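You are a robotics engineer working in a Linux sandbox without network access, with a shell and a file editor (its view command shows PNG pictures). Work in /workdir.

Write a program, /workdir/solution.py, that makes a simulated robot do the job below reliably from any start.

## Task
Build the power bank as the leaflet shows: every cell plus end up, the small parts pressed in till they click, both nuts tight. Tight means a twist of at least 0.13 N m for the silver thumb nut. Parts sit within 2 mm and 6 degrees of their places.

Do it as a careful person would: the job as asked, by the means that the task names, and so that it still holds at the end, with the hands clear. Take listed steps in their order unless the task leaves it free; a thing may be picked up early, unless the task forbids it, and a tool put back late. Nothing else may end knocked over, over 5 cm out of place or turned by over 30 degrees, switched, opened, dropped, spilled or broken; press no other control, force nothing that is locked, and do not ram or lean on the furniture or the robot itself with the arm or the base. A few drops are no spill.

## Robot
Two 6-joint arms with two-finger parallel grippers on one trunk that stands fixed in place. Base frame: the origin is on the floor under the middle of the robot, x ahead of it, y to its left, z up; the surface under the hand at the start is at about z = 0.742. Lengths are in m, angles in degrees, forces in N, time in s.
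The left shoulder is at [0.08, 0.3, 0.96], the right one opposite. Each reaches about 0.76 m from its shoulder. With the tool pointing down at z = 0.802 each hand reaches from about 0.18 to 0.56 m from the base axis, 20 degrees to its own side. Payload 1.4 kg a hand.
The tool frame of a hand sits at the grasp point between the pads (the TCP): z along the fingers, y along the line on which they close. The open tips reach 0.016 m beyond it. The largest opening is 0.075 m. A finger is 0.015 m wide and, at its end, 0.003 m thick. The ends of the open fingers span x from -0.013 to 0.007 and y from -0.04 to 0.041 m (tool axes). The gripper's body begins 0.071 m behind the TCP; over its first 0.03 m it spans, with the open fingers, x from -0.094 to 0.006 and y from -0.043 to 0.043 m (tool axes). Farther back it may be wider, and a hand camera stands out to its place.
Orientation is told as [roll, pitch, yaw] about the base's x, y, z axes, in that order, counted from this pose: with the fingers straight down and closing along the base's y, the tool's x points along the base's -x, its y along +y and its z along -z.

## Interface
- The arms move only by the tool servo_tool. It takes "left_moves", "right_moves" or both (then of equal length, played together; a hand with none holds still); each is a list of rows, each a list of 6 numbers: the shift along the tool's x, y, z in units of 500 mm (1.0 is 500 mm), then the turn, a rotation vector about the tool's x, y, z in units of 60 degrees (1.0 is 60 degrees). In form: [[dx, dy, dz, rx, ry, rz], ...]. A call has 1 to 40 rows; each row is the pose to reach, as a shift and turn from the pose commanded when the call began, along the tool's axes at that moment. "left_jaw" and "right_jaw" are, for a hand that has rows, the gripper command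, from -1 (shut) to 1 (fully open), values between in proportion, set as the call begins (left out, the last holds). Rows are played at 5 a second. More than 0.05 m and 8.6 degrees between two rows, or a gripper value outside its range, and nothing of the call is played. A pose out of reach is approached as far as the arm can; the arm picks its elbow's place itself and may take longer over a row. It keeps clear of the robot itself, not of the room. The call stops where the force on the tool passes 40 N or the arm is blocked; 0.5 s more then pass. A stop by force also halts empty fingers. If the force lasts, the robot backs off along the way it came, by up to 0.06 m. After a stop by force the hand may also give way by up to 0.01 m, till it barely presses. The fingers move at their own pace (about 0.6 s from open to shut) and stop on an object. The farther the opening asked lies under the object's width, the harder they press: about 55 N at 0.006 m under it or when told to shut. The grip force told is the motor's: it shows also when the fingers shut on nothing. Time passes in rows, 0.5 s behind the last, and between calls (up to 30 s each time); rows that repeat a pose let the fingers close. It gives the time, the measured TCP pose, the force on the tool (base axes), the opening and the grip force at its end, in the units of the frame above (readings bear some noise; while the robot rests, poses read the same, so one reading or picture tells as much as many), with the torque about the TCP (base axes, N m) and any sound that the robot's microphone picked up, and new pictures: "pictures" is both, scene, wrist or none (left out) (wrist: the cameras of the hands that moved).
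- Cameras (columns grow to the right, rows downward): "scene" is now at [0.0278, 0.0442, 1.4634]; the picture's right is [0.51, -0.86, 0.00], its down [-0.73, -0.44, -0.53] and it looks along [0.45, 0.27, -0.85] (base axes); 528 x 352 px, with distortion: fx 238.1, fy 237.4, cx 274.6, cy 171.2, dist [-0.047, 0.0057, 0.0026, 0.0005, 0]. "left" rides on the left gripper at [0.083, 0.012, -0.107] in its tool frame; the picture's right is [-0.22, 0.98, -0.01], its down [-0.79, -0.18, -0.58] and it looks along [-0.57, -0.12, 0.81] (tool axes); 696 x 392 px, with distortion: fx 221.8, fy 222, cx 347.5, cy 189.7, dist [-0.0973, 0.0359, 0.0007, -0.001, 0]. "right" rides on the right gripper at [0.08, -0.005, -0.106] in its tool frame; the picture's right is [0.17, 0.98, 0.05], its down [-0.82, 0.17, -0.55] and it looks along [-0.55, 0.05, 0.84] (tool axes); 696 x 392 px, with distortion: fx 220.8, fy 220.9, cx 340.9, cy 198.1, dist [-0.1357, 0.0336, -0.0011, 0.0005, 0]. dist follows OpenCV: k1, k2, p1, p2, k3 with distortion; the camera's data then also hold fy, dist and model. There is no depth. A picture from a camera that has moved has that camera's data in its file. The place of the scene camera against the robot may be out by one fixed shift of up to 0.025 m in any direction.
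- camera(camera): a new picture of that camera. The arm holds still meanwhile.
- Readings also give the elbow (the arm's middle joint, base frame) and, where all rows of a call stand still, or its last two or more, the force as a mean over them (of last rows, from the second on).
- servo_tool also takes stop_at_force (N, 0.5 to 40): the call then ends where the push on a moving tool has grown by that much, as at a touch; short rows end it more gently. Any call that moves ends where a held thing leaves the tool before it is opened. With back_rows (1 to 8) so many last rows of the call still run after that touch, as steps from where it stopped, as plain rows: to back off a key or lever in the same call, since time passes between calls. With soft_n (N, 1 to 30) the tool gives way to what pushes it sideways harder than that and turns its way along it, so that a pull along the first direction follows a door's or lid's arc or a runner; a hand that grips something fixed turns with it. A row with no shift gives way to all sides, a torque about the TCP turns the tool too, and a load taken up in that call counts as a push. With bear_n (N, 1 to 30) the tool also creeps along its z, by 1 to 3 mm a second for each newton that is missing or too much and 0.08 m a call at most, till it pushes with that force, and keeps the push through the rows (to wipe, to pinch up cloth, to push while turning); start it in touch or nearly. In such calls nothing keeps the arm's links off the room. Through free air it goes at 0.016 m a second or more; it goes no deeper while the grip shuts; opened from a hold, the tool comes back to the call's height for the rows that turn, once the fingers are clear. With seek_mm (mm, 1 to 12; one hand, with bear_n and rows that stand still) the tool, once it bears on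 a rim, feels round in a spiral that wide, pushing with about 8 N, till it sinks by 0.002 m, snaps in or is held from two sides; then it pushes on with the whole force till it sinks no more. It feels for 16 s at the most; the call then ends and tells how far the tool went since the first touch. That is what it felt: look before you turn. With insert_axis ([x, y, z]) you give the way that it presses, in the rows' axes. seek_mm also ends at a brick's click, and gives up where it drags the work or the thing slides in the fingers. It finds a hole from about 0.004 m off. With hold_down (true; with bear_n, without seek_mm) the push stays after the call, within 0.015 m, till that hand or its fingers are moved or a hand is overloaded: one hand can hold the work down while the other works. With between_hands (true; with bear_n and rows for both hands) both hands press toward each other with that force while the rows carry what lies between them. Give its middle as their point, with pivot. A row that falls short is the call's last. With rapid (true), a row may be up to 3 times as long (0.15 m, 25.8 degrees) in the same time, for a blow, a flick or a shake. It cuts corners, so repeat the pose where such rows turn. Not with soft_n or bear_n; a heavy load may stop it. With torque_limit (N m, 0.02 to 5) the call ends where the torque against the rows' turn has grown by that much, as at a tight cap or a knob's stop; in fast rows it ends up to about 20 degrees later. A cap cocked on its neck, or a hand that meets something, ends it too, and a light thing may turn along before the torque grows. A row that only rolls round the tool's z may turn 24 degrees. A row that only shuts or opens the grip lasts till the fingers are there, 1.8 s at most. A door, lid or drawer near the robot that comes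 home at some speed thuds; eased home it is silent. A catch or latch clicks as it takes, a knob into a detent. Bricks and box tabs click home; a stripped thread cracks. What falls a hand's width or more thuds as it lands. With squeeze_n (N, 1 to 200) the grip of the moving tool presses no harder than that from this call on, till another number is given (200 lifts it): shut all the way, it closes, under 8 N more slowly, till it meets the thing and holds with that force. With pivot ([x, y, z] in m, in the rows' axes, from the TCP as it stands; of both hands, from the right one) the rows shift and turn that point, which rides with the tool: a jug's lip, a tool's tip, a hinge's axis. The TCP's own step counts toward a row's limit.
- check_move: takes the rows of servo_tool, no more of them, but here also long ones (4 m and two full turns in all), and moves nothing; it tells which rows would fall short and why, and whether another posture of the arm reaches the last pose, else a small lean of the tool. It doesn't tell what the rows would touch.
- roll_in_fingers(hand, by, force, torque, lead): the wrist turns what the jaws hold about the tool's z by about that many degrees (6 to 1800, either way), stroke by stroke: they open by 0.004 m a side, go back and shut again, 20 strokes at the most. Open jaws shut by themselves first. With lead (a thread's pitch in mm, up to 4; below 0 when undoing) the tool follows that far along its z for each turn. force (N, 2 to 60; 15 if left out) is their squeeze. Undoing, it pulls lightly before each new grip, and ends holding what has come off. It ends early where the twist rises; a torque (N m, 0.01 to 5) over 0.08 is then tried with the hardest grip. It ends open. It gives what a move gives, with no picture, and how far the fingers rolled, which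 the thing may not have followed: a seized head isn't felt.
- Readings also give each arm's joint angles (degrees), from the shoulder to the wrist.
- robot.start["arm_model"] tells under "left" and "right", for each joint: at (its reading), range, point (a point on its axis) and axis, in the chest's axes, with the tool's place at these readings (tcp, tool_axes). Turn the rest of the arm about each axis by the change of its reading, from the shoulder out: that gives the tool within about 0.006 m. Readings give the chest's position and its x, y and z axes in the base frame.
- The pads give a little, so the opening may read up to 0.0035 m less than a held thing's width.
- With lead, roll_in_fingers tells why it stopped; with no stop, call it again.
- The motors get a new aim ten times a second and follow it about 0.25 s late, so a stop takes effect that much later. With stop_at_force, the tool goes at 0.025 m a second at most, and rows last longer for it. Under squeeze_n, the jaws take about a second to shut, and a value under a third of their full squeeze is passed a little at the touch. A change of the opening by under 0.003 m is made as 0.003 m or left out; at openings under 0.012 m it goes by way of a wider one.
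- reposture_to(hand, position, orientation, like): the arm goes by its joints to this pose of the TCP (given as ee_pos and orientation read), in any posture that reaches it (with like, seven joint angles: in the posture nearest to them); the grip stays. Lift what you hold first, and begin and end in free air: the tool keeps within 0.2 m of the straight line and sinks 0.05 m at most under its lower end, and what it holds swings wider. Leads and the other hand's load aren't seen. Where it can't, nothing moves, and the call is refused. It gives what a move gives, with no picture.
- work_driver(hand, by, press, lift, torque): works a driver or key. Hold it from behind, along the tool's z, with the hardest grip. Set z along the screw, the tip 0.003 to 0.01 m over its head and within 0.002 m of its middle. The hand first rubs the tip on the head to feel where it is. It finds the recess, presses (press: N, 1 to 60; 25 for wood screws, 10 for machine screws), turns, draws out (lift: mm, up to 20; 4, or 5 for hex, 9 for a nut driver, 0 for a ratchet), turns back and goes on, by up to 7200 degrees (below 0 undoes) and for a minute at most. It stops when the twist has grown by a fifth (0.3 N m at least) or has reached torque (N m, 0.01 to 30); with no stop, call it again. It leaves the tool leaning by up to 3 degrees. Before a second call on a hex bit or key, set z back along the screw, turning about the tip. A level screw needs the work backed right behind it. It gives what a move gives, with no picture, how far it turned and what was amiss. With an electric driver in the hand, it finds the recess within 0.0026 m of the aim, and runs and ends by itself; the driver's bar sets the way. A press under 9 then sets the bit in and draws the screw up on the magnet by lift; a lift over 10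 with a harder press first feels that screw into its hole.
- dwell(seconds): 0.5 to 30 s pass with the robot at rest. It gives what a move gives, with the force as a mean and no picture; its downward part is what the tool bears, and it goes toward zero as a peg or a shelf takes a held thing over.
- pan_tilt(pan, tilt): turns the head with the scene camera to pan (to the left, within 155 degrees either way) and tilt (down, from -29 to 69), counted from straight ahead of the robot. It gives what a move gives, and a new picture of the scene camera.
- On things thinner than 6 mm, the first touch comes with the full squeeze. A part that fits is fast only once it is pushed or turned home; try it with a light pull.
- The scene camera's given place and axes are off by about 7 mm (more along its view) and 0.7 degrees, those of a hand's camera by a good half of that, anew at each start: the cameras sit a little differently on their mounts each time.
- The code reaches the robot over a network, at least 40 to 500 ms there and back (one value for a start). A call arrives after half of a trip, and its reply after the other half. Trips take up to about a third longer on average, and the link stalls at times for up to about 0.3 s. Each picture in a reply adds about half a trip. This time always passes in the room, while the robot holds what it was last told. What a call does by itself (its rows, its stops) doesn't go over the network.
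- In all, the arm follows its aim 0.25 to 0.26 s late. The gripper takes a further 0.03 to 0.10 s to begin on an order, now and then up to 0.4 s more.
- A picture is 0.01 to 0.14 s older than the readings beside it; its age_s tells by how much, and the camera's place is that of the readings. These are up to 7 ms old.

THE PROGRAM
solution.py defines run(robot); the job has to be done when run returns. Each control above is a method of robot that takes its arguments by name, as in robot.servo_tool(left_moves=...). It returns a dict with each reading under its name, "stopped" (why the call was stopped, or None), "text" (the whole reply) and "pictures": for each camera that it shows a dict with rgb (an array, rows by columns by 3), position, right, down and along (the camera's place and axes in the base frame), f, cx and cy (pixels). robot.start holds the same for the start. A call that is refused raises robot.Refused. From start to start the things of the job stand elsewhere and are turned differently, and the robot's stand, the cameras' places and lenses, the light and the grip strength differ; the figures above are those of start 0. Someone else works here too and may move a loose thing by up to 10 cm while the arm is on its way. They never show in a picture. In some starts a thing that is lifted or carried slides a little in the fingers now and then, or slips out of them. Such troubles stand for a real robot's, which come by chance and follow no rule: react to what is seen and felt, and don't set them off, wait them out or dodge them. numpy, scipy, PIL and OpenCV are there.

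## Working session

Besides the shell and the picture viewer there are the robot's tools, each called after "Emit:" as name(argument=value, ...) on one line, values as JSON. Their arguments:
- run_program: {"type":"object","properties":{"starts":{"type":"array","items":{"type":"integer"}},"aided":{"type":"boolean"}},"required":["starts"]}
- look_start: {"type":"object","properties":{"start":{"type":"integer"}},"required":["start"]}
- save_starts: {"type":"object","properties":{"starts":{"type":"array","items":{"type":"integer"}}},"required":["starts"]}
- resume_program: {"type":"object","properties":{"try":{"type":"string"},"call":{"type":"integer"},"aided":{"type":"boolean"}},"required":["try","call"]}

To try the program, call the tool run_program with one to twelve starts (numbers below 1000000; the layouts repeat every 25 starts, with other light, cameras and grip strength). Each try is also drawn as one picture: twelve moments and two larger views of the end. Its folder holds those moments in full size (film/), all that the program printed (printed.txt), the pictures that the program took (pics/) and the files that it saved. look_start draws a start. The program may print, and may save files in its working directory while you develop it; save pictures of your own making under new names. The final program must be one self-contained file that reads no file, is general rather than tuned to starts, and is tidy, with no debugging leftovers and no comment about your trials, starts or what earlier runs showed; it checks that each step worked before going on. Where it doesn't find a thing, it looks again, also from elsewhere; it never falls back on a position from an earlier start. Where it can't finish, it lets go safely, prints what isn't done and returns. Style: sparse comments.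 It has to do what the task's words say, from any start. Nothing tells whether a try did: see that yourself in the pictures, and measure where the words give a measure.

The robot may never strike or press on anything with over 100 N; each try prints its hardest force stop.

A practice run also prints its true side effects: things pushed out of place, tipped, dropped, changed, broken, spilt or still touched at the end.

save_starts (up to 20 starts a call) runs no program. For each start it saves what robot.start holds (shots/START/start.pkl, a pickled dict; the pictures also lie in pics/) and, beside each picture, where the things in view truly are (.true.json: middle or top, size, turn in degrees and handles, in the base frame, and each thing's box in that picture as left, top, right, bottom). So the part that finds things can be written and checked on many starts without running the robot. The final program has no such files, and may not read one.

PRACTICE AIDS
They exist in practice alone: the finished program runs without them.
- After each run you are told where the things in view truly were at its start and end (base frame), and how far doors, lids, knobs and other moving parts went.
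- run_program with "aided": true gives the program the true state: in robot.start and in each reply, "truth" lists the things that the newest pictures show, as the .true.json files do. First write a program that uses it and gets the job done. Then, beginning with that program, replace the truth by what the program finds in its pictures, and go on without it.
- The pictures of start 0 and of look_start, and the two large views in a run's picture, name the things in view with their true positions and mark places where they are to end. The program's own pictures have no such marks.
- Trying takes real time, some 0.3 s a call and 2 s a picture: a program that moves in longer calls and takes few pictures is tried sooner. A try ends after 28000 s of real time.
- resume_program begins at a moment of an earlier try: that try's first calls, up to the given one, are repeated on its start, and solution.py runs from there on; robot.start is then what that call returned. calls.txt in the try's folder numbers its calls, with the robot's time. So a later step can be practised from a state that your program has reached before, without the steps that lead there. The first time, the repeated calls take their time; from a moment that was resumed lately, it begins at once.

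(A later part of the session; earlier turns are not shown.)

```bash
cd /workdir && cat src/10_view.py src/20_map.py src/25_fit.py
```

```text
# ---------------------------------------------------------------- pictures

class Lens:
    def __init__(self, picture):
        self.f = np.array([picture["f"], picture.get("fy", picture["f"])])
        self.centre = np.array([picture["cx"], picture["cy"]])
        self.dist = [float(k) for k in picture.get("dist", np.zeros(5))]
        self.size = np.array(picture["rgb"].shape[1::-1])
        self.radii = np.linspace(1e-6, 4, 2000)
        self.bent = np.maximum.accumulate(self.radii * self.radial(self.radii ** 2))

    def limit(self):
        return min(self.radii[self.bent.argmax()], 3) ** 2

    def radial(self, rr):
        k1, k2, _, _, k3 = self.dist
        return 1 + rr * (k1 + rr * (k2 + rr * k3))

    def project(self, points):
        depth = np.maximum(points[..., 2], 1e-4)
        x, y = points[..., 0] / depth, points[..., 1] / depth
        rr = np.minimum(x * x + y * y, self.limit)
        gain, (p1, p2) = self.radial(rr), self.dist[2:4]
        gain = gain + np.clip(2 * (p1 * y + p2 * x), -0.1, 0.1)
        uv = np.stack([x * gain + p2 * rr, y * gain + p1 * rr], -1) * self.f + self.centre
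        return np.clip(uv, -9000, 9000)

    def rays(self, uv):
        aim = (uv - self.centre) / self.f
        for _ in range(4):
            r = norm(aim)[..., None] + 1e-9
            rays = np.concatenate([aim * np.interp(r, self.bent, self.radii) / r, np.ones_like(r)], -1)
            aim = aim + (uv - self.project(rays)) / self.f
        return rays


def camera_pose(picture):
    R = np.array([picture["right"], picture["down"], picture["along"]], float).T
    return pose(Rotation.from_matrix(R).as_matrix(), picture["position"])


def sample(image, uv, mode=cv2.INTER_LINEAR):
    flat = np.asarray(uv, np.float32).reshape(-1, 2)
    grid = np.zeros((len(flat) // 1024 + 1, 1024, 2), np.float32)
    grid.reshape(-1, 2)[:len(flat)] = flat
    values = cv2.remap(image, grid, None, mode, borderMode=cv2.BORDER_REPLICATE)
    return values.reshape((-1,) + image.shape[2:])[:len(flat)].reshape(uv.shape[:-1] + image.shape[2:])


# Ranges of hue, saturation and lightness, with the table as the measure of grey.
COLOURS = {"pink": (-25, 28, 0.22, 0.85, 0.3, 2), "green": (145, 197, 0.2, 0.8, 0.25, 2),
           "teal": (195, 235, 0.3, 2, 0.05, 0.7), "mat": (200, 250, 0.3, 2, 0.5, 2), "blue": (205, 265, 0.3, 2, 0.15, 1),
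           "yellow": (68, 100, 0.5, 4, 0.5, 3), "red": (10, 50, 0.62, 4, 0.25, 3), "wood": (40, 78, 0.25, 0.9, 0.35, 1.4),
           "black": (-90, 270, 0, 0.35, 0, 0.6), "dim": (-90, 270, 0, 0.35, 0, 1), "white": (-90, 270, 0, 0.25, 0.75, 9),
           "table": (-90, 270, 0, 0.18, 0.55, 1.6)}


class View:
    def __init__(self, picture, calibration=None, q=None, gap=0.0):
        self.rgb = np.ascontiguousarray(picture["rgb"], np.uint8)
        self.lens, self.calibration, self.q, self.gap = Lens(picture), calibration, q, gap
        self.T = calibration.camera(q)[0] if calibration else camera_pose(picture)
        self.hands = np.zeros((0, len(FACES), 4))
        self.mask_hand(9)

    @property
    def eye(self):
        return self.T[:3, 3]

    @property
    def tool(self):
        return self.T @ inv(self.calibration.mount)

    def mask_hand(self, margin=0):
        """Keeps for each pixel its distance from the own hand and from the picture's border."""
        free = np.zeros(self.rgb.shape[:2], np.uint8)
        free[1:-1, 1:-1] = 1
        for hull in hand_hulls(self.gap) if self.calibration else []:
            dense = (hull[:, None, None] + hull[:, None] + hull).reshape(-1, 3) / 3
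            outline = cv2.convexHull(self.project(apply(self.tool, dense)).round().astype(np.int32))
            cv2.fillConvexPoly(free, outline, 0)
            cv2.polylines(free, [outline], True, 0, 2 * margin + 1)
        self.free = np.minimum(cv2.distanceTransform(free, cv2.DIST_L2, 3), 255).astype(np.uint8)

    def project(self, points):
        return self.lens.project((points - self.eye) @ self.T[:3, :3])

    def rays(self, uv):
        return self.lens.rays(np.asarray(uv, float)) @ self.T[:3, :3].T

    def on_level(self, uv, z):
        rays = self.rays(uv)
        return self.eye + rays * ((z - self.eye[2]) / np.minimum(rays[..., 2], -1e-3))[..., None]

    def room(self, uv):
        return sample(self.free, uv, cv2.INTER_NEAREST)

    def grey(self, blur=0.6):
        return cv2.GaussianBlur(cv2.cvtColor(self.rgb, cv2.COLOR_RGB2GRAY).astype(np.float32), (0, 0), blur)

    def slopes(self, points, steps):
        """How far the pixels of the points move for each of the given small steps."""
        points = points[..., None, :]
        return self.project(points + steps / 2) - self.project(points - steps / 2)

    @property
    @functools.lru_cache(12)
    def tone(self):
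        return cv2.GaussianBlur(self.rgb / self.calibration.white.astype("f"), (0, 0), 0.5)

    def colours(self):
        red, green, blue = np.log(self.tone + 0.06).transpose(2, 0, 1)
        saturation, hue = cv2.cartToPolar(red - green, (red + green) / 2 - blue, angleInDegrees=True)
        values = np.dstack([(hue + 90) % 360 - 90, saturation, self.tone.max(2)])
        masks = {name: cv2.inRange(values, np.float32(span[::2]), np.float32(span[1::2])) > 0
                 for name, span in COLOURS.items()}
        masks["white"] &= cv2.morphologyEx(green, cv2.MORPH_TOPHAT, np.ones((45, 45))) > 0.12
        masks["dim"] &= cv2.morphologyEx(green, cv2.MORPH_BLACKHAT, np.ones((15, 15))) > 0.25
        return sum(mask.astype(np.uint16) << k for k, mask in enumerate(masks.values()))

    def shows(self, colour, uv):
        return sample(self.colours, uv, cv2.INTER_NEAREST) >> list(COLOURS).index(colour) & 1

    def edge_field(self, blur):
        """Nearness to edges, as vectors of twice their angle."""
        return self.blurred_edges(2 ** int(np.clip(np.round(np.log2(blur + 0.1)), 0, 3)))

    @functools.lru_cache(20)
    def blurred_edges(self, blur):
        if blur > 1:
            return cv2.GaussianBlur(self.blurred_edges(1), (0, 0), (blur ** 2 - 1) ** 0.5) * blur ** 0.85
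        dx, dy = (cv2.Scharr(self.tone, cv2.CV_32F, a, 1 - a, scale=1 / 32) for a in (1, 0))
        field = np.dstack([cv2.transform(a, np.ones((1, 3))) for a in (dx * dx - dy * dy, 2 * dx * dy)])
        power, angle = cv2.cartToPolar(field[..., 0], field[..., 1])
        contrast = np.sqrt(power) / (cv2.transform(self.tone, np.ones((1, 3)) / 3) + 0.25)
        ridge = cv2.Canny(*(a.astype(np.int16) for a in cv2.polarToCart(5000 * np.sqrt(power), angle / 2)), 1, 1, L2gradient=True)
        field *= ((ridge > 0) * (self.free > 1) * np.clip((contrast - 0.03) / 0.08, 0, 1) / (power + 1e-9))[..., None]
        return cv2.GaussianBlur(field, (0, 0), 1) * 2.5


def balance_white(views, level):
    grid = np.array(list(itertools.product(np.arange(0.3, 0.65, 0.01), np.arange(-0.4, 0.55, 0.01), [level])))
    for calibration in {view.calibration for view in views}:
        pixels = [(view, view.project(grid)) for view in views if view.calibration is calibration]
        colours = np.concatenate([sample(view.rgb, uv[view.room(uv) > 0]) for view, uv in pixels]) + 1.0
        grey = norm(unit(colours) - np.median(unit(colours), axis=0)) < 0.04
        calibration.white = np.median(colours[grey], axis=0)


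# ---------------------------------------------------------------- landmarks

PATCH = np.array([(u, v) for v in range(-5, 6) for u in range(-5, 6) if u * u + v * v <= 29], np.float32)


def standardise(values):
    values = values - values.mean(-1, keepdims=True)
    return values / (np.sqrt(np.einsum("...k,...k", values, values))[..., None] + 1e-3)


def reprojection(T, points, rays):
    """Angular errors of sightings, and their derivatives by the camera's twist."""
    local = ((points - T[..., :3, 3])[:, None] @ T[..., :3, :3])[:, 0]
    local[:, 2] = np.maximum(local[:, 2], 0.02)
    flat = local[:, :2] / local[:, 2:]
    J = np.concatenate([np.tile(np.eye(2), (len(flat), 1, 1)), -flat[..., None]], 2) / local[:, 2:, None]
    return flat - rays[:, :2], np.concatenate([-J, J @ skew(local)], 2)


def block_rows(blocks, columns, count):
    return sparse.bsr_matrix((blocks, columns, np.arange(len(blocks) + 1)),
                             shape=(len(blocks) * blocks.shape[1], count * blocks.shape[2]))


def adjust(views, points, sightings, tolerances):
    """Bundle adjustment of the views, the points and the calibration of both arms."""
    seen_in, seen, rays = sightings
    calibrations = list(dict.fromkeys(view.calibration for view in views))
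    count, f = 6 * len(views), np.array([view.lens.f[0] for view in views])[seen_in]
    slots = {c: count + 24 * k + np.arange(24) for k, c in enumerate(calibrations)}
    for tolerance in tolerances:
        T = np.array([view.T for view in views])[seen_in]
        error, J = reprojection(T, points[seen], rays)
        pixels = norm(error) * f
        weight = (f / max(0.4, tolerance) / np.hypot(1, pixels / tolerance))[:, None]
        by_point = -J[..., :3] @ np.swapaxes(T[:, :3, :3], 1, 2) * weight[..., None]
        A, B = block_rows(J * weight[..., None], seen_in, len(views)), block_rows(by_point, seen, len(points))
        firmness = np.tile(1e3 * np.eye(3), (len(points), 1, 1))
        np.add.at(firmness, seen, np.swapaxes(by_point, 1, 2) @ by_point)
        scatter = np.linalg.inv(firmness)
        V, W, r = block_rows(scatter, np.arange(len(points)), len(points)), A.T @ B, (error * weight).ravel()
        H = np.pad((A.T @ A - W @ V @ W.T).toarray(), (0, 24 * len(slots)))
        g = np.pad(A.T @ r - W @ (V @ (B.T @ r)), (0, 24 * len(slots)))
        for k, view in enumerate(views):
            expected, G, cov = view.calibration.camera(view.q)
            at, D = np.r_[6 * k + np.arange(6), slots[view.calibration]], np.c_[np.eye(6), -G]
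            H[np.ix_(at, at)] += D.T @ np.linalg.solve(cov, D)
            g[at] += D.T @ np.linalg.solve(cov, offset(expected, view.T))
        for c, at in slots.items():
            H[at, at] += c.spread ** -2
            g[at] += (c.values - c.prior) / c.spread ** 2
        cov = np.linalg.inv(H)
        step = -cov @ g
        points = points - (V @ (B.T @ r + W.T @ step[:count])).reshape(-1, 3)
        for view, twist in zip(views, step[:count].reshape(-1, 6)):
            view.T = view.T @ nudge(twist)
        for c, at in slots.items():
            c.values, c.cov = c.values + step[at], cov[np.ix_(at, at)]
    return points, scatter, pixels


def table_features(view, level):
    """SIFT features of the view as it would look from straight above."""
    height, pitch = view.eye[2] - level, 1.4 * MM
    span = np.arange(-1.9 * height, 1.9 * height, pitch)
    grid = np.stack(np.broadcast_arrays(span, span[:, None], -height), -1) + view.eye
    uv = view.project(grid)
    usable = ((view.room(uv) > 4) & (norm(grid - view.eye) < 2.15 * height)).astype(np.uint8)
    x, y, w, h = cv2.boundingRect(usable)
    crop = np.s_[y:y + h, x:x + w]
    flat = sample(cv2.cvtColor(view.rgb, cv2.COLOR_RGB2GRAY), uv[crop], cv2.INTER_CUBIC)
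    flat = cv2.convertScaleAbs(flat, alpha=140 / max(np.median(flat[usable[crop] > 0]), 20))
    finder = cv2.SIFT_create(600, contrastThreshold=0.02, enable_precise_upscale=True)
    keys, codes = finder.detectAndCompute(flat, usable[crop])
    if len(keys) < 10:
        return None
    points = grid[y, x] + pitch * np.array([(*key.pt, 0) for key in keys])
    return points, unit(codes), np.array([key.angle for key in keys]) * DEG, view.lens.rays(view.project(points))


def rough_alignment(views):
    """Calibrates the arms from features on the table, and returns the table's height."""
    features = [table_features(view, TABLE_GUESS) for view in views]
    seen_in, rays, points = [], [], []
    for (i, a), (j, b) in itertools.combinations([item for item in enumerate(features) if item[1]], 2):
        cost = 2 - 2 * a[1] @ b[1].T
        cost[(norm(a[0][:, None] - b[0]) > 0.14) | (abs(wrap(a[2][:, None] - b[2])) > 30 * DEG)] = 2
        best, ranked = cost.argmin(1), np.partition(cost, 1, axis=1)
        mine = np.flatnonzero((cost.argmin(0)[best] == np.arange(len(best)))
                              & (ranked[:, 0] < np.minimum(0.55 * ranked[:, 1], 0.15)))
        if len(mine) < 8:
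            continue
        agree = cv2.estimateAffine2D(a[0][mine, :2] / MM, b[0][best[mine], :2] / MM, ransacReprojThreshold=8)[1]
        for k in mine[agree.ravel() > 0] if agree.sum() >= 8 else []:
            seen_in += [i, j]
            rays += [a[3][k], b[3][best[k]]]
            points.append((a[0][k] + b[0][best[k]]) / 2)
    if len(points) < 100:
        raise Trouble("the hand cameras see too little of the table")
    sightings = np.array(seen_in), np.arange(len(rays)) // 2, np.array(rays)
    points, _, pixels = adjust(views, np.array(points), sightings, (30, 15, 8, 4, 2, 1, 1, 0.5, 0.5, 0.5))
    heights = points[pixels[::2] < 0.7, 2]
    return np.percentile(heights[abs(heights - TABLE_GUESS) < 0.035], 25)


class Landmarks:
    """Small flat patches of the room, by which each new picture is placed."""

    FIELDS = "points", "axes", "patches", "origins", "scatter"

    def __init__(self):
        self.points, self.axes, self.patches = np.zeros((0, 3)), np.zeros((0, 2, 3)), np.zeros((0, 3, len(PATCH)), "f")
        self.origins, self.scatter = np.zeros((0, 3)), np.zeros((0, 3, 3))

    def keep(self, chosen):
        for name in self.FIELDS:
            setattr(self, name, getattr(self, name)[chosen])

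    def extend(self, view, others, normal, depths):
        """Adds the corners of the view that other views show on one of the planes normal . x = depth."""
        grey, free = view.grey(), (view.free > 7).astype(np.uint8)
        for u, v in view.project(self.points[self.comparable(view, 1.5, 35 * DEG)[0]]).astype(int):
            cv2.circle(free, (int(u), int(v)), 6, 0, -1)
        strength = cv2.cornerMinEigenVal(grey / np.median(grey), 5) * free
        v, u = np.nonzero((strength == cv2.dilate(strength, np.ones((7, 7)))) & (strength > 3e-4))
        uv = np.c_[u, v][np.argsort(-strength[v, u])[:250]].astype(np.float32)
        rays = view.rays(uv[:, None] + [[0, 0], [1, 0], [0, 1]])
        steep = unit(rays[:, 0]) @ normal < -0.3
        uv, rays = uv[steep], rays[steep]
        spots = view.eye + (rays / (rays @ normal)[..., None])[:, None] * (depths - view.eye @ normal)[:, None, None]
        points, axes = spots[:, :, 0], spots[:, :, 1:] - spots[:, :, :1]
        around = uv[:, None] + PATCH
        patch, votes = standardise(sample(grey, around)), np.zeros(points.shape[:2])
        for other in others:
            at = other.project(points)
            k = (other.room(at) > 6) & (norm(unit(points - view.eye) - unit(points - other.eye)) > 0.08)
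            grid = at[k][:, None].astype("f") + PATCH @ other.slopes(points[k], axes[k]).astype("f")
            likeness = np.einsum("nk,nk->n", standardise(sample(other.grey(), grid)), patch[np.nonzero(k)[0]])
            votes[k] += np.maximum(likeness - 0.75, 0)
        best = np.arange(len(uv)), votes.argmax(1)
        points, axes = points[best], axes[best]
        good = (votes[best] > 0.33) & (norm(points - view.eye) < 0.65)
        gradients = [standardise(sample(grey, around + d)) - standardise(sample(grey, around - d)) for d in np.eye(2) / 2]
        new = (points, axes, np.stack([patch] + gradients, 1), np.tile(view.eye, (len(uv), 1)),
               np.tile(np.eye(3) * MM ** 2, (len(uv), 1, 1)))
        for name, values in zip(self.FIELDS, new):
            setattr(self, name, np.concatenate([getattr(self, name), values[good]]))

    def comparable(self, view, zoom, angle):
        uv, warp = view.project(self.points), view.slopes(self.points, self.axes)
        stretch = np.linalg.svd(warp, compute_uv=False)
        turn = norm(unit(self.origins - self.points) - unit(view.eye - self.points))
        k = np.flatnonzero((view.room(uv) > 2 + 5 * stretch[:, 0]) & (stretch[:, 0] < zoom) & (stretch[:, 1] > 0.5)
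                           & (turn < angle))
        return k, uv[k], warp[k], stretch[k].mean(1)

    def match(self, view, reach=0):
        """The landmarks that the view shows, with their pixels and the uncertainty of these."""
        k, start, warp, zoom = self.comparable(view, 3.5, 65 * DEG)
        blurs = view.grey(), view.grey(1.3), view.grey(2.2)
        stack, level = np.concatenate(blurs), np.digitize(zoom, (1.4, 2.2))[:, None] * [0, len(view.rgb)]
        grid, (patch, gradients) = PATCH @ warp.astype("f"), np.split(self.patches[k], [1], axis=1)

        def seen(at):
            return standardise(sample(stack, (at + level).astype("f")[:, None] + grid))

        shifts = 2.0 * np.array(list(itertools.product(range(-reach, reach + 1), repeat=2)))
        uv = start + shifts[np.argmax([(seen(start + d) * patch[:, 0]).sum(1) for d in shifts], axis=0)]
        softness = np.linalg.inv(gradients @ np.swapaxes(gradients, 1, 2) + 1e-4 * np.eye(2))
        for _ in range(7):
            step = (patch - seen(uv)[:, None]) @ np.swapaxes(gradients, 1, 2) @ softness
            uv = uv + (np.clip(step, -1, 1) @ warp)[:, 0]
        likeness = (seen(uv) * patch[:, 0]).sum(1)
        good = (likeness > 0.92) & (norm(uv - start) < 3 + 2 * reach)
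        cov = np.swapaxes(warp, 1, 2) @ softness @ warp * (0.1 * (1.01 - likeness))[:, None, None] + 0.02 * np.eye(2)
        return k[good], uv[good], cov[good]

    def refine(self, views):
        found = [self.match(view) for view in views]
        seen_in = np.concatenate([np.full(len(k), i) for i, (k, _, _) in enumerate(found)])
        seen = np.concatenate([k for k, _, _ in found])
        rays = np.concatenate([view.lens.rays(uv) for view, (_, uv, _) in zip(views, found)])
        self.points, self.scatter, pixels = adjust(views, self.points, (seen_in, seen, rays), (1, 0.5, 0.3, 0.3))
        close, total = (np.bincount(seen, w, len(self.points)) for w in (pixels < 0.5, None))
        self.keep((close >= 3) & (close >= 0.7 * total))
        trace("refine", len(self.points), len(seen), np.percentile(pixels, [50, 90]), np.bincount(seen_in).min())

    def place(self, view):
        """Sets the view's pose, and lets its arm's calibration learn from it."""
        c = view.calibration
        expected, G, play = c.camera(view.q)
        prior = np.linalg.inv(play + G @ c.cov @ G.T)
        view.T = expected
        for reach, tolerances in ((2, (12, 6, 3, 2)), (0, (2, 1.5, 1.5))):
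            k, uv, cov = self.match(view, reach)
            points = self.points[k]
            J = np.swapaxes(view.slopes(points, MM * view.T[:3, :3].T), 1, 2) / MM
            by_point = J @ view.T[:3, :3].T
            whiten = np.linalg.inv(np.linalg.cholesky(cov + by_point @ self.scatter[k] @ np.swapaxes(by_point, 1, 2)))
            J = whiten @ np.concatenate([-J, J @ skew(apply(inv(view.T), points))], 2)
            for tolerance in tolerances:
                error = (whiten @ (view.project(points) - uv)[..., None])[..., 0]
                weight = 1 / (1 + (norm(error) / tolerance) ** 2)
                A = (J * weight[:, None, None]).reshape(-1, 6)
                pull = A.T @ (error * weight[:, None]).ravel() + prior @ offset(expected, view.T)
                view.cov = np.linalg.inv(A.T @ A + prior)
                view.T = view.T @ nudge(-view.cov @ pull)
        view.support = weight.sum()
        if norm(view.q - c.last_lesson) > 8 * DEG:
            gain = c.cov @ G.T @ prior
            c.values = c.values + gain @ offset(expected, view.T)
            c.cov, c.last_lesson = c.cov - gain @ (G @ c.cov - view.cov @ gain.T), view.q


# ---------------------------------------------------------------- fitting shapes to pictures

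def nudges(twists):
    return pose(Rotation.from_rotvec(twists[:, 3:]).as_matrix(), twists[:, :3])


def blockers(view, thing, others):
    """The solids of all that may stand between the camera and the thing."""
    sight, planes = thing.middle - view.eye, [view.hands]
    for other in others:
        along = np.clip((other.middle - view.eye) @ sight / (sight @ sight), 0, 1)
        if other is not thing and norm(view.eye + along * sight - other.middle) < other.radius + along * thing.radius:
            planes.append(other.shape.planes(other.T) - [0, 0, 0, 0.3 * MM])
    return np.concatenate(planes)


def outline(view, thing, others):
    """The edge points that the view should show, in the thing's frame, with their directions and weights."""
    edges, eye = thing.shape.edges, apply(inv(thing.T), view.eye)
    far_side = np.cross(edges[:, 3:6], eye - edges[:, :3] * thing.shape.scale)[:, 2] > 0
    edges = edges[(edges[:, 7] > 0) | (edges[:, 7] < 0) & far_side]
    points, tangents = edges[:, :3] * thing.shape.scale, edges[:, 3:6]
    points = points + edges[:, 6:7] * thing.shape.scale * unit(np.cross(tangents, eye - points))
    world = apply(thing.T, points)
    k = np.flatnonzero((view.room(view.project(world)) > 2) & (abs((unit(eye - points) * tangents).sum(1)) < 0.97))
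    planes = np.r_[thing.shape.planes(thing.T) - [0, 0, 0, 0.3 * MM], blockers(view, thing, others)]
    k = k[~hidden(view.eye, world[k], planes)]
    return points[k], tangents[k], abs(edges[k, 7])


def across(view, T, points, tangents):
    uv = view.project(apply(T, points))
    along = unit(view.project(apply(T, points + 0.2 * MM * tangents)) - uv)
    return uv, along[..., ::-1] * [1, -1]


def edge_offsets(view, T, points, tangents, reach):
    """For each edge point: its pixel, the normal there, and how far along it the picture's edge lies."""
    uv, normals = across(view, T, points, tangents)
    along, steps = normals[:, ::-1] * [1, -1], np.arange(-reach - 1, reach + 1.1, 0.5)
    taps = uv[:, None, None] + steps[:, None, None] * normals[:, None, None] + [[-1], [0], [1]] * along[:, None, None]
    colours = sample(view.tone, taps, cv2.INTER_CUBIC)
    profile = colours.mean(2)
    slope = norm(profile[:, 2:] - profile[:, :-2])
    before, peak, after, steps = slope[:, :-2], slope[:, 1:-1], slope[:, 2:], steps[2:-2]
    contrast = peak / (profile[:, 2:-2].mean(2) + 0.25)
    valid = (peak > before) & (peak >= after) & (contrast > 0.03)
    valid &= peak > 0.7 * norm(colours[:, 2:-2, 2] - colours[:, 2:-2, 0])
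    # A picture's edge belongs to the nearest of the shape's edges.
    apart = points - points[:, None]
    lengthwise = (apart * tangents[:, None]).sum(-1)
    gaps = uv @ normals.T - (uv * normals).sum(1)
    beside = ((abs(uv @ along.T - (uv * along).sum(1)) < 2.5).T & (abs(normals @ normals.T) > 0.9)
              & (norm(apart) ** 2 - lengthwise ** 2 > (0.9 * MM) ** 2))
    left, right = (np.where(beside & (side * gaps.T > 0), side * gaps.T, 99).min(1, initial=99) for side in (-1, 1))
    merit = valid * contrast / (contrast + 0.1) * np.exp(-(steps / reach) ** 2)
    merit *= (steps > -left[:, None] / 2) & (steps < right[:, None] / 2)
    k = np.arange(len(uv)), merit.argmax(1)
    found = steps[k[1]] + 0.25 * (after[k] - before[k]) / np.maximum(2 * peak[k] - after[k] - before[k], 1e-6)
    sureness = (merit[k] > 0) * contrast[k] / (contrast[k] + 0.06)
    return uv, normals, np.where(merit[k] > 0, found, 0), sureness, np.clip(np.minimum(left, right) / 2 - 0.8, 0.05, 1)


def fit(things, views, others=(), reaches=(3, 2, 1.5), loose_views=False, rescale=False):
    """Moves the things, and the views if they are loose, within their doubt till the edges agree."""
    bodies = list(things) + (list(views) if loose_views else [])
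    starts, size = [body.T for body in bodies], 6 * len(bodies)
    prior = linalg.block_diag(*[np.linalg.inv(body.cov) for body in bodies], 1e3 if rescale else 1e14)
    for reach in reaches:
        groups = []
        for thing, view in itertools.product(things, views):
            points, tangents, weights = outline(view, thing, {*others, *things})
            if len(points) > 3:
                uv, normals, found, sureness, plain = edge_offsets(view, thing.T, points, tangents, reach)
                groups.append((thing, view, points / thing.shape.scale, uv + normals * found[:, None], normals,
                               weights * plain, sureness))
        for _ in range(3):
            H = prior.copy()
            g = prior @ np.r_[np.concatenate([offset(start, body.T) for start, body in zip(starts, bodies)]), 0]
            tally = {thing: np.array([0, 1e-9]) for thing in things}
            for thing, view, points, goals, normals, weights, sureness in groups:
                world = apply(thing.T, points * thing.shape.scale)
                error = ((view.project(world) - goals) * normals).sum(1)
                pull = (view.slopes(world, MM * np.eye(3)) @ normals[..., None])[..., 0] / MM
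                J = np.zeros((len(error), size + 1))
                J[:, -1] = (pull * (world - thing.T[:3, 3])).sum(1)
                for body, sign in ((thing, 1), (view, -1))[:1 + loose_views]:
                    own, k = sign * pull @ body.T[:3, :3], 6 * bodies.index(body)
                    J[:, k:k + 6] = np.c_[own, np.cross(apply(inv(body.T), world), own)]
                w = weights * sureness / (1 + (3 * error / reach) ** 2)
                w /= 0.25 ** 2 * (1 + w.sum() / 40)
                H, g = H + (J.T * w) @ J, g + (J.T * w) @ error
                tally[thing] += (weights * (sureness > 0) * (abs(error) < 0.8)).sum(), weights.sum()
            step = -np.linalg.solve(H, g)
            for body, twist in zip(bodies, step[:size].reshape(-1, 6)):
                body.T = body.T @ nudge(twist)
            for shape in {thing.shape for thing in things} if rescale else ():
                shape.scale *= 1 + step[-1]
    for k, thing in enumerate(things):
        thing.agreement, thing.seen = tally[thing][0] / tally[thing][1], tally[thing][1]
        thing.scatter = np.sqrt(np.diag(np.linalg.inv(H))[6 * k:6 * k + 6])


def likeness(thing, views, others):
    """A function that rates poses near the thing's present one by edges and colours."""
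    sights = []
    for view in views:
        planes, spots = blockers(view, thing, others), {}
        for colour, points in thing.shape.spots_seen(thing.T, view.eye).items():
            world = apply(thing.T, points)
            shown = (view.room(view.project(world)) > 0) & ~hidden(view.eye, world, planes)
            if shown.any():
                spots[colour] = points[shown]
        points, tangents, weights = outline(view, thing, others)
        few = np.s_[::len(points) // 90 + 1]
        sights.append((view, points[few], tangents[few], weights[few], spots))

    def rate(poses, slack):
        edges, colours, counts = np.zeros(len(poses)), np.zeros(len(poses)), np.array([8.0, 1.0])
        for view, points, tangents, weights, spots in sights:
            uv, normals = across(view, poses, points, tangents)
            x, y = normals[..., 0], normals[..., 1]
            field = sample(view.edge_field(slack * view.lens.f[0] / norm(thing.middle - view.eye)), uv)
            edges += np.clip(field[..., 0] * (x * x - y * y) + field[..., 1] * 2 * x * y, 0, 1) @ weights
            counts[0] += weights.sum()
            for colour, points in spots.items():
                colours += view.shows(colour, view.project(apply(poses, points))).sum(1)
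                counts[1] += len(points)
        return edges / counts[0] * (0.25 + 0.75 * colours / counts[1])

    return rate


def search(thing, views, others=(), count=200):
    """Finds the best pose within the thing's doubt, from coarse to fine, and returns its rating."""
    rate, root = likeness(thing, views, others), np.linalg.cholesky(thing.cov)
    slack = max(norm(root[:3]).max(), 0.7 * thing.radius * norm(root[3:]).max())
    best, spread = np.zeros((1, 6)), 1.0
    while True:
        trials = np.r_[best, best[RANDOM.integers(len(best), size=count)] + spread * RANDOM.normal(size=(count, 6))]
        ratings = rate(thing.T @ nudges(trials @ root.T), 0.6 * slack * spread)
        best = trials[np.argsort(0.003 * norm(trials) ** 2 - ratings)[:count // 20]]
        spread *= 0.55
        if slack * spread < 0.3 * MM:
            break
    thing.T = thing.T @ nudge(root @ best[0])
    return rate(thing.T[None], 0)[0]


def best_views(views, thing, count):
    box = apply(thing.T, corners(*thing.shape.bounds()))
    worth = np.array([(view.room(view.project(box)) > 0).mean() ** 2 * view.lens.f[0] / norm(view.eye - thing.middle)
                      for view in views])
    ways, chosen = unit(np.array([view.eye for view in views]) - thing.middle), []
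    while len(chosen) < count and worth.max() > 0:
        chosen.append(views[worth.argmax()])
        worth = worth * np.minimum(norm(ways - ways[worth.argmax()]) / 0.6, 1) ** 0.3
    return chosen
```

```bash
cd /workdir && cat src/30_scene.py
```

```text
# ---------------------------------------------------------------- finding things

def table_tilt(points):
    """The rotation that makes the flat patches near each other lie level."""
    steps = (points[:, None] - points).reshape(-1, 3)
    steps, slope = steps[(norm(steps) < 0.12) & (abs(steps[:, 2]) < 4 * MM)], np.zeros(2)
    for tolerance in np.geomspace(2 * MM, 0.4 * MM, 40):
        weighted = steps[:, :2] * np.exp(-((steps[:, 2] - steps[:, :2] @ slope) / tolerance) ** 2 / 2)[:, None]
        slope = np.linalg.solve(weighted.T @ steps[:, :2], weighted.T @ steps[:, 2])
    return Rotation.from_rotvec([-slope[1], slope[0], 0]).as_matrix()


def leaning_boards(points, level):
    """The leaflets, as solid slabs fitted to the landmarks above the table."""
    points, boards = points[points[:, 2] > level + 0.035], []
    while len(points) > 30 and len(boards) < 2:
        a, b, c = points[RANDOM.integers(len(points), size=(3, 400))]
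        normals = unit(np.cross(b - a, c - a))
        near = (abs(points @ normals.T - (a * normals).sum(1)) < 3 * MM) & (abs(abs(normals[:, 2]) - 0.5) < 0.3)
        on = near[:, near.sum(0).argmax()]
        if on.sum() < 25:
            break
        on &= norm(points - np.median(points[on], axis=0)) < 0.3
        middle = points[on].mean(0)
        normal = np.linalg.svd(points[on] - middle, full_matrices=False)[2][2]
        normal = normal * np.sign(normal[2])
        side = unit(np.cross(UP, normal))
        T = pose(np.c_[side, np.cross(normal, side), normal], middle)
        left, right = np.percentile((points[on] - middle) @ side, (0.5, 99.5)) / MM
        boards.append(Thing(Shape("leaflet").solid(-250, 0, right - left + 50, 440, ((left + right) / 2, 0)), T))
        points = points[boards[-1].shape.distance(T, points) > 0.03]
    return boards


class Mosaic:
    """How well the views agree on a colour, at each place over the table."""

    PITCH = 2.5 * MM

    def __init__(self, views, low, high):
        self.views, self.layers, self.maps = views, {}, {}
        self.grid = np.stack(np.meshgrid(*(np.arange(a, b, self.PITCH) for a, b in zip(low, high))), -1)

    def colour(self, colour, z):
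        z = round(z / (4 * MM)) * 4 * MM
        if (colour, z) not in self.maps:
            coarse = self.grid[::4, ::4] + 1.5 * self.PITCH
            points = np.dstack([coarse, np.full(coarse.shape[:2], z)])
            votes, total = 0, 4.0
            for view in self.views:
                uv, weight = (cv2.resize(a.astype("f"), None, fx=4, fy=4)[:len(self.grid), :self.grid.shape[1]]
                              for a in (view.project(points), norm(points - view.eye) ** -2))
                weight *= view.room(uv) > 0
                votes, total = votes + weight * view.shows(colour, uv), total + weight
            self.maps[colour, z] = np.pad(votes / total, 50)
        return self.maps[colour, z]

    def share(self, colour, points):
        rows, columns = self.grid.shape[:2]
        cells = (points[:, :2] / self.PITCH).round().astype(int) + 50
        return sum(self.colour(colour, z)[v:v + rows, u:u + columns] for (u, v), z in zip(cells, points[:, 2])) / len(points)

    def candidates(self, shape, rests, count):
        """The likeliest poses of the shape, which lies as in one of the rests, turned about the vertical."""
        best, which, poses = np.zeros(self.grid.shape[:2], "f"), np.zeros(self.grid.shape[:2], int), []
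        for rest in rests:
            spots = {colour: points for colour, points in shape.spots_seen(rest, rest[:3, 3] + UP).items() if colour != "dim"}
            box = apply(rest, corners(*shape.bounds()))
            ring = box.mean(0) + (np.ptp(box, axis=0) / 2 + [4 * MM, 4 * MM, 0]) * (compass(8).round() + UP)
            turns = 1 if shape.round and abs(rest[2, 2]) > 0.9 else 16 if norm(np.ptp(box, axis=0)) < 0.06 else 36
            for angle in np.arange(turns if spots else 0) * 2 * np.pi / turns:
                T = spin(2, angle) @ rest
                shares = [self.share(colour, apply(T, points)) + 0.1 for colour, points in spots.items()]
                score = np.prod(shares, axis=0) ** (1 / len(shares)) - 0.1
                score *= 1 - 0.8 * self.share(next(iter(spots)), ring @ rot(2, angle).T)
                which[score > best], best = len(poses), np.maximum(best, score)
                poses.append(T)
        smooth = cv2.GaussianBlur(best, (0, 0), 0.7)
        v, u = np.nonzero((smooth == cv2.dilate(smooth, np.ones((9, 9)))) & (smooth > max(0.08, 0.2 * smooth.max())))
        return [shift(*self.grid[v[k], u[k]]) @ poses[which[v[k], u[k]]] for k in np.argsort(-smooth[v, u])[:count]]


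def resting(shape, R, z):
    box = corners(*shape.bounds()) @ R.T
    return pose(R, (*-box.mean(0)[:2], z - box[:, 2].min()))


def merit(thing):
    return thing.rating * (1 if thing.T[2, 2] > 0.9 else 0.9)


class Scene:
    """The table, the holder, the parts and what else stands about."""

    AREA = (0.2, -0.65), (0.85, 0.8)

    def __init__(self, views):
        self.views, self.shapes, self.things, self.risers = list(views), make_shapes(), [], []
        self.level, self.landmarks = rough_alignment(views), Landmarks()
        self.add_landmarks(views, UP, self.level + np.arange(-0.02, 0.036, 0.002))
        stand = about(np.array([0.5, 0, self.level]), table_tilt(self.landmarks.points))
        self.landmarks = Landmarks()
        for view in views:
            view.T, view.calibration.stand = stand @ view.T, stand
            view.mask_hand(2)
        self.add_landmarks(views, UP, self.level + np.arange(-0.02, 0.036, 0.002))
        facing = rot(2, -12 * DEG) @ rot(1, -55 * DEG) @ UP
        self.add_landmarks(views, facing, facing @ [0.75, 0, self.level] + np.arange(-0.15, 0.15, 0.003))
        self.boards = leaning_boards(self.landmarks.points, self.level)
        balance_white(views, self.level)

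    def add_landmarks(self, views, normal, depths):
        for view in views:
            nearest = sorted(self.views, key=lambda other: norm(other.eye - view.eye))
            self.landmarks.extend(view, nearest[1:11], normal, depths)
        for _ in range(2):
            self.landmarks.refine(self.views)

    def named(self, name):
        return [thing for thing in self.things if thing.shape.name == name]

    def clearance(self, balls, skip=(), table=True, room=0.03):
        if table:
            room = min((balls @ [0, 0, 1, -1]).min() - self.level, room)
        for thing in self.things + self.boards + self.risers:
            near = balls[norm(balls[:, :3] - thing.middle) - balls[:, 3] < thing.radius + room]
            if len(near) and thing not in skip:
                room = min(room, (thing.shape.distance(thing.T, near[:, :3]) - near[:, 3]).min())
        return room

    def free_spots(self, thing):
        """Places on the bare table and on the risers where the thing may be set down."""
        room = max(thing.shape.bounds()[1, :2]) * 0.8
        cells = np.argwhere(self.bare[::8, ::8] > room) * 8 * Mosaic.PITCH
        places = [(*(self.AREA[0] + cell[::-1]), self.level) for cell in cells]
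        places = [p for p in places if self.clearance(np.array([[*p, 0]]) + [0, 0, 0.01, 0], [thing], False, 1) > room + 0.015]
        places += [riser.T[:3, 3] for riser in self.risers if min(riser.radius / thing.radius, 1) > 0.3
                   and self.clearance(moved(riser.T, np.zeros((1, 4))), [thing, riser], False, 1) > 0.02]
        return pose(p=np.reshape(places, (-1, 3)))

    def map_table(self, mosaic):
        bare = (mosaic.share("table", np.array([[0, 0, self.level]])) > 0.6).astype(np.uint8)
        cells = [(apply(thing.T, corners(*thing.shape.bounds()))[:, :2] - self.AREA[0]) / mosaic.PITCH for thing in self.things]
        known = cv2.fillConvexPoly(0 * bare, cv2.convexHull(np.concatenate(cells).astype(np.int32)), 1)
        known = cv2.distanceTransform(1 - known, cv2.DIST_L2, 3) * mosaic.PITCH < 0.07
        self.bare = cv2.distanceTransform(bare * known, cv2.DIST_L2, 3) * mosaic.PITCH
        self.risers = [Thing(Shape("riser").solid(-9, 0, *1.15 * thing.shape.bounds()[1, :2] / MM), thing.T)
                       for thing in self.things if thing.T[2, 3] > self.level + 7 * MM and not thing.shape.round
                       and thing is not self.holder]

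    def is_free(self, thing):
        room = min(np.subtract(*thing.shape.bounds()[::-1])) / 2 - 3 * MM
        return all(other.shape.distance(other.T, thing.middle) > room and norm(other.middle - thing.middle) > 8 * MM
                   for other in self.things + self.boards if other is not thing)

    def refine(self, thing, views, flat=3.0, height=2.5):
        search(thing.doubt(flat, height, 1, 7), views, self.things)
        fit([thing.doubt(3, height, 1, 4)], views, self.things)
        thing.rating = likeness(thing, views, self.things)(thing.T[None], 0)[0]
        return thing

    def identify(self, thing, views):
        """The best of all the ways in which the thing may lie about its place."""
        shape, found = thing.shape, [thing]
        jitter = pose(p=RANDOM.normal(0, [2 * MM + 0.05 * thing.radius] * 2 + [2 * MM], (40, 3)))
        floor = max(apply(thing.T, corners(*shape.bounds()))[:, 2].min(), self.level + MM)
        others = [other for other in self.things if other is not thing]
        for R in shape.lies:
            turns = spin(2, np.arange(1 if shape.round and abs(R[2, 2]) > 0.9 else 18) * 20 * DEG)
            trials = [Thing(shape, T) for T in shift(*thing.middle[:2]) @ turns @ resting(shape, R, floor)]
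            ratings = [likeness(trial, views[:3], others)(jitter @ trial.T, 1.5 * MM).max() for trial in trials]
            found += [self.refine(trials[k], views, 3 + 50 * thing.radius) for k in np.argsort(ratings)[-2:]]
        trace(" lies", thing, [(round(t.T[2, 2]), round(100 * t.rating)) for t in found])
        return max(found, key=merit)

    def candidates(self, mosaic, name, wanted, any_lie):
        shape = self.shapes[name]
        lifts = [11.5] if name in ON_RISERS else [0 if name in ("rack", "sleeve") else 2.5]
        rests = [resting(shape, R, self.level + lift * MM) for R in shape.lies[:4 if any_lie else 1]
                 for lift in ({*lifts, 2.5, 18} if any_lie else lifts)]
        trials = [Thing(shape, T) for T in mosaic.candidates(shape, rests, 100)]
        trials = [t for t in trials if norm(t.middle - self.holder.middle) < 0.6 and self.is_free(t)]
        found = []
        for thing in trials[:30 if next(iter(shape.spots)) == "white" else wanted + 7]:
            views = best_views(mosaic.views, thing, 7)
            if len(views) > 1:
                found.append(self.refine(thing, views, 3 + 50 * thing.radius, 5 if any_lie else 2.5))
        found.sort(key=merit, reverse=True)
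        return [self.identify(thing, best_views(mosaic.views, thing, 7)) if any_lie or thing.radius < 0.025 else thing
                for thing in found[:wanted + 2]]

    def missing(self):
        return {name: count - len(self.named(name)) for name, count in {"rack": 1, **PARTS}.items() if count > len(self.named(name))}

    def find_parts(self, mosaic, least=0.33):
        """Adds the missing things that the mosaic's views show: large ones first, and upright ones before others."""
        small = {name for name in PARTS if Thing(self.shapes[name], None).radius < 0.025}
        for names, any_lie, bar in (({"rack"}, False, 0.2), (set(PARTS) - small, False, least), (small, False, 0.42),
                                    (set(PARTS), True, least)):
            found = [thing for name, wanted in self.missing().items() if name in names
                     for thing in self.candidates(mosaic, name, wanted, any_lie)]
            trace("found", [(t, round(100 * merit(t))) for t in found])
            for thing in sorted(found, key=merit, reverse=True):
                if merit(thing) > bar and thing.shape.name in self.missing() and self.is_free(thing):
                    self.things.append(thing)

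    def find_holder(self, mosaic):
        shape, best = self.shapes["holder in jig"], (0.3, None, None)
        rests = [shift(z=self.level + z) for z in np.arange(-12, 12, 4) * MM]
        for T, scale in itertools.product(mosaic.candidates(shape, rests, 3), (0.95 * MM, MM, 1.05 * MM)):
            shape.scale, thing = scale, Thing(shape, T)
            views = best_views(mosaic.views, thing, 6)
            best = max(best, (search(thing.doubt(3, 4, 0.05, 4), views), thing, scale), key=lambda item: item[0])
        trace("holder", best)
        if best[1] is None:
            raise Trouble("the cell holder is not to be seen")
        _, both, shape.scale = best
        views = best_views(mosaic.views, both, 14)
        fit([both.doubt(3, 3, 0.05, 3)], views, (), (3, 2, 2, 1.5), rescale=True)
        for other in self.shapes.values():
            other.scale = shape.scale
        self.level = both.T[2, 3] - 7.5 * shape.scale
        self.holder, jig = (Thing(self.shapes[name], both.T).doubt(1, 0.2, 0.05, 1) for name in ("holder", "jig"))
        self.things, self.stack = [self.holder, jig], [self.holder]
        fit(self.things, views)
```

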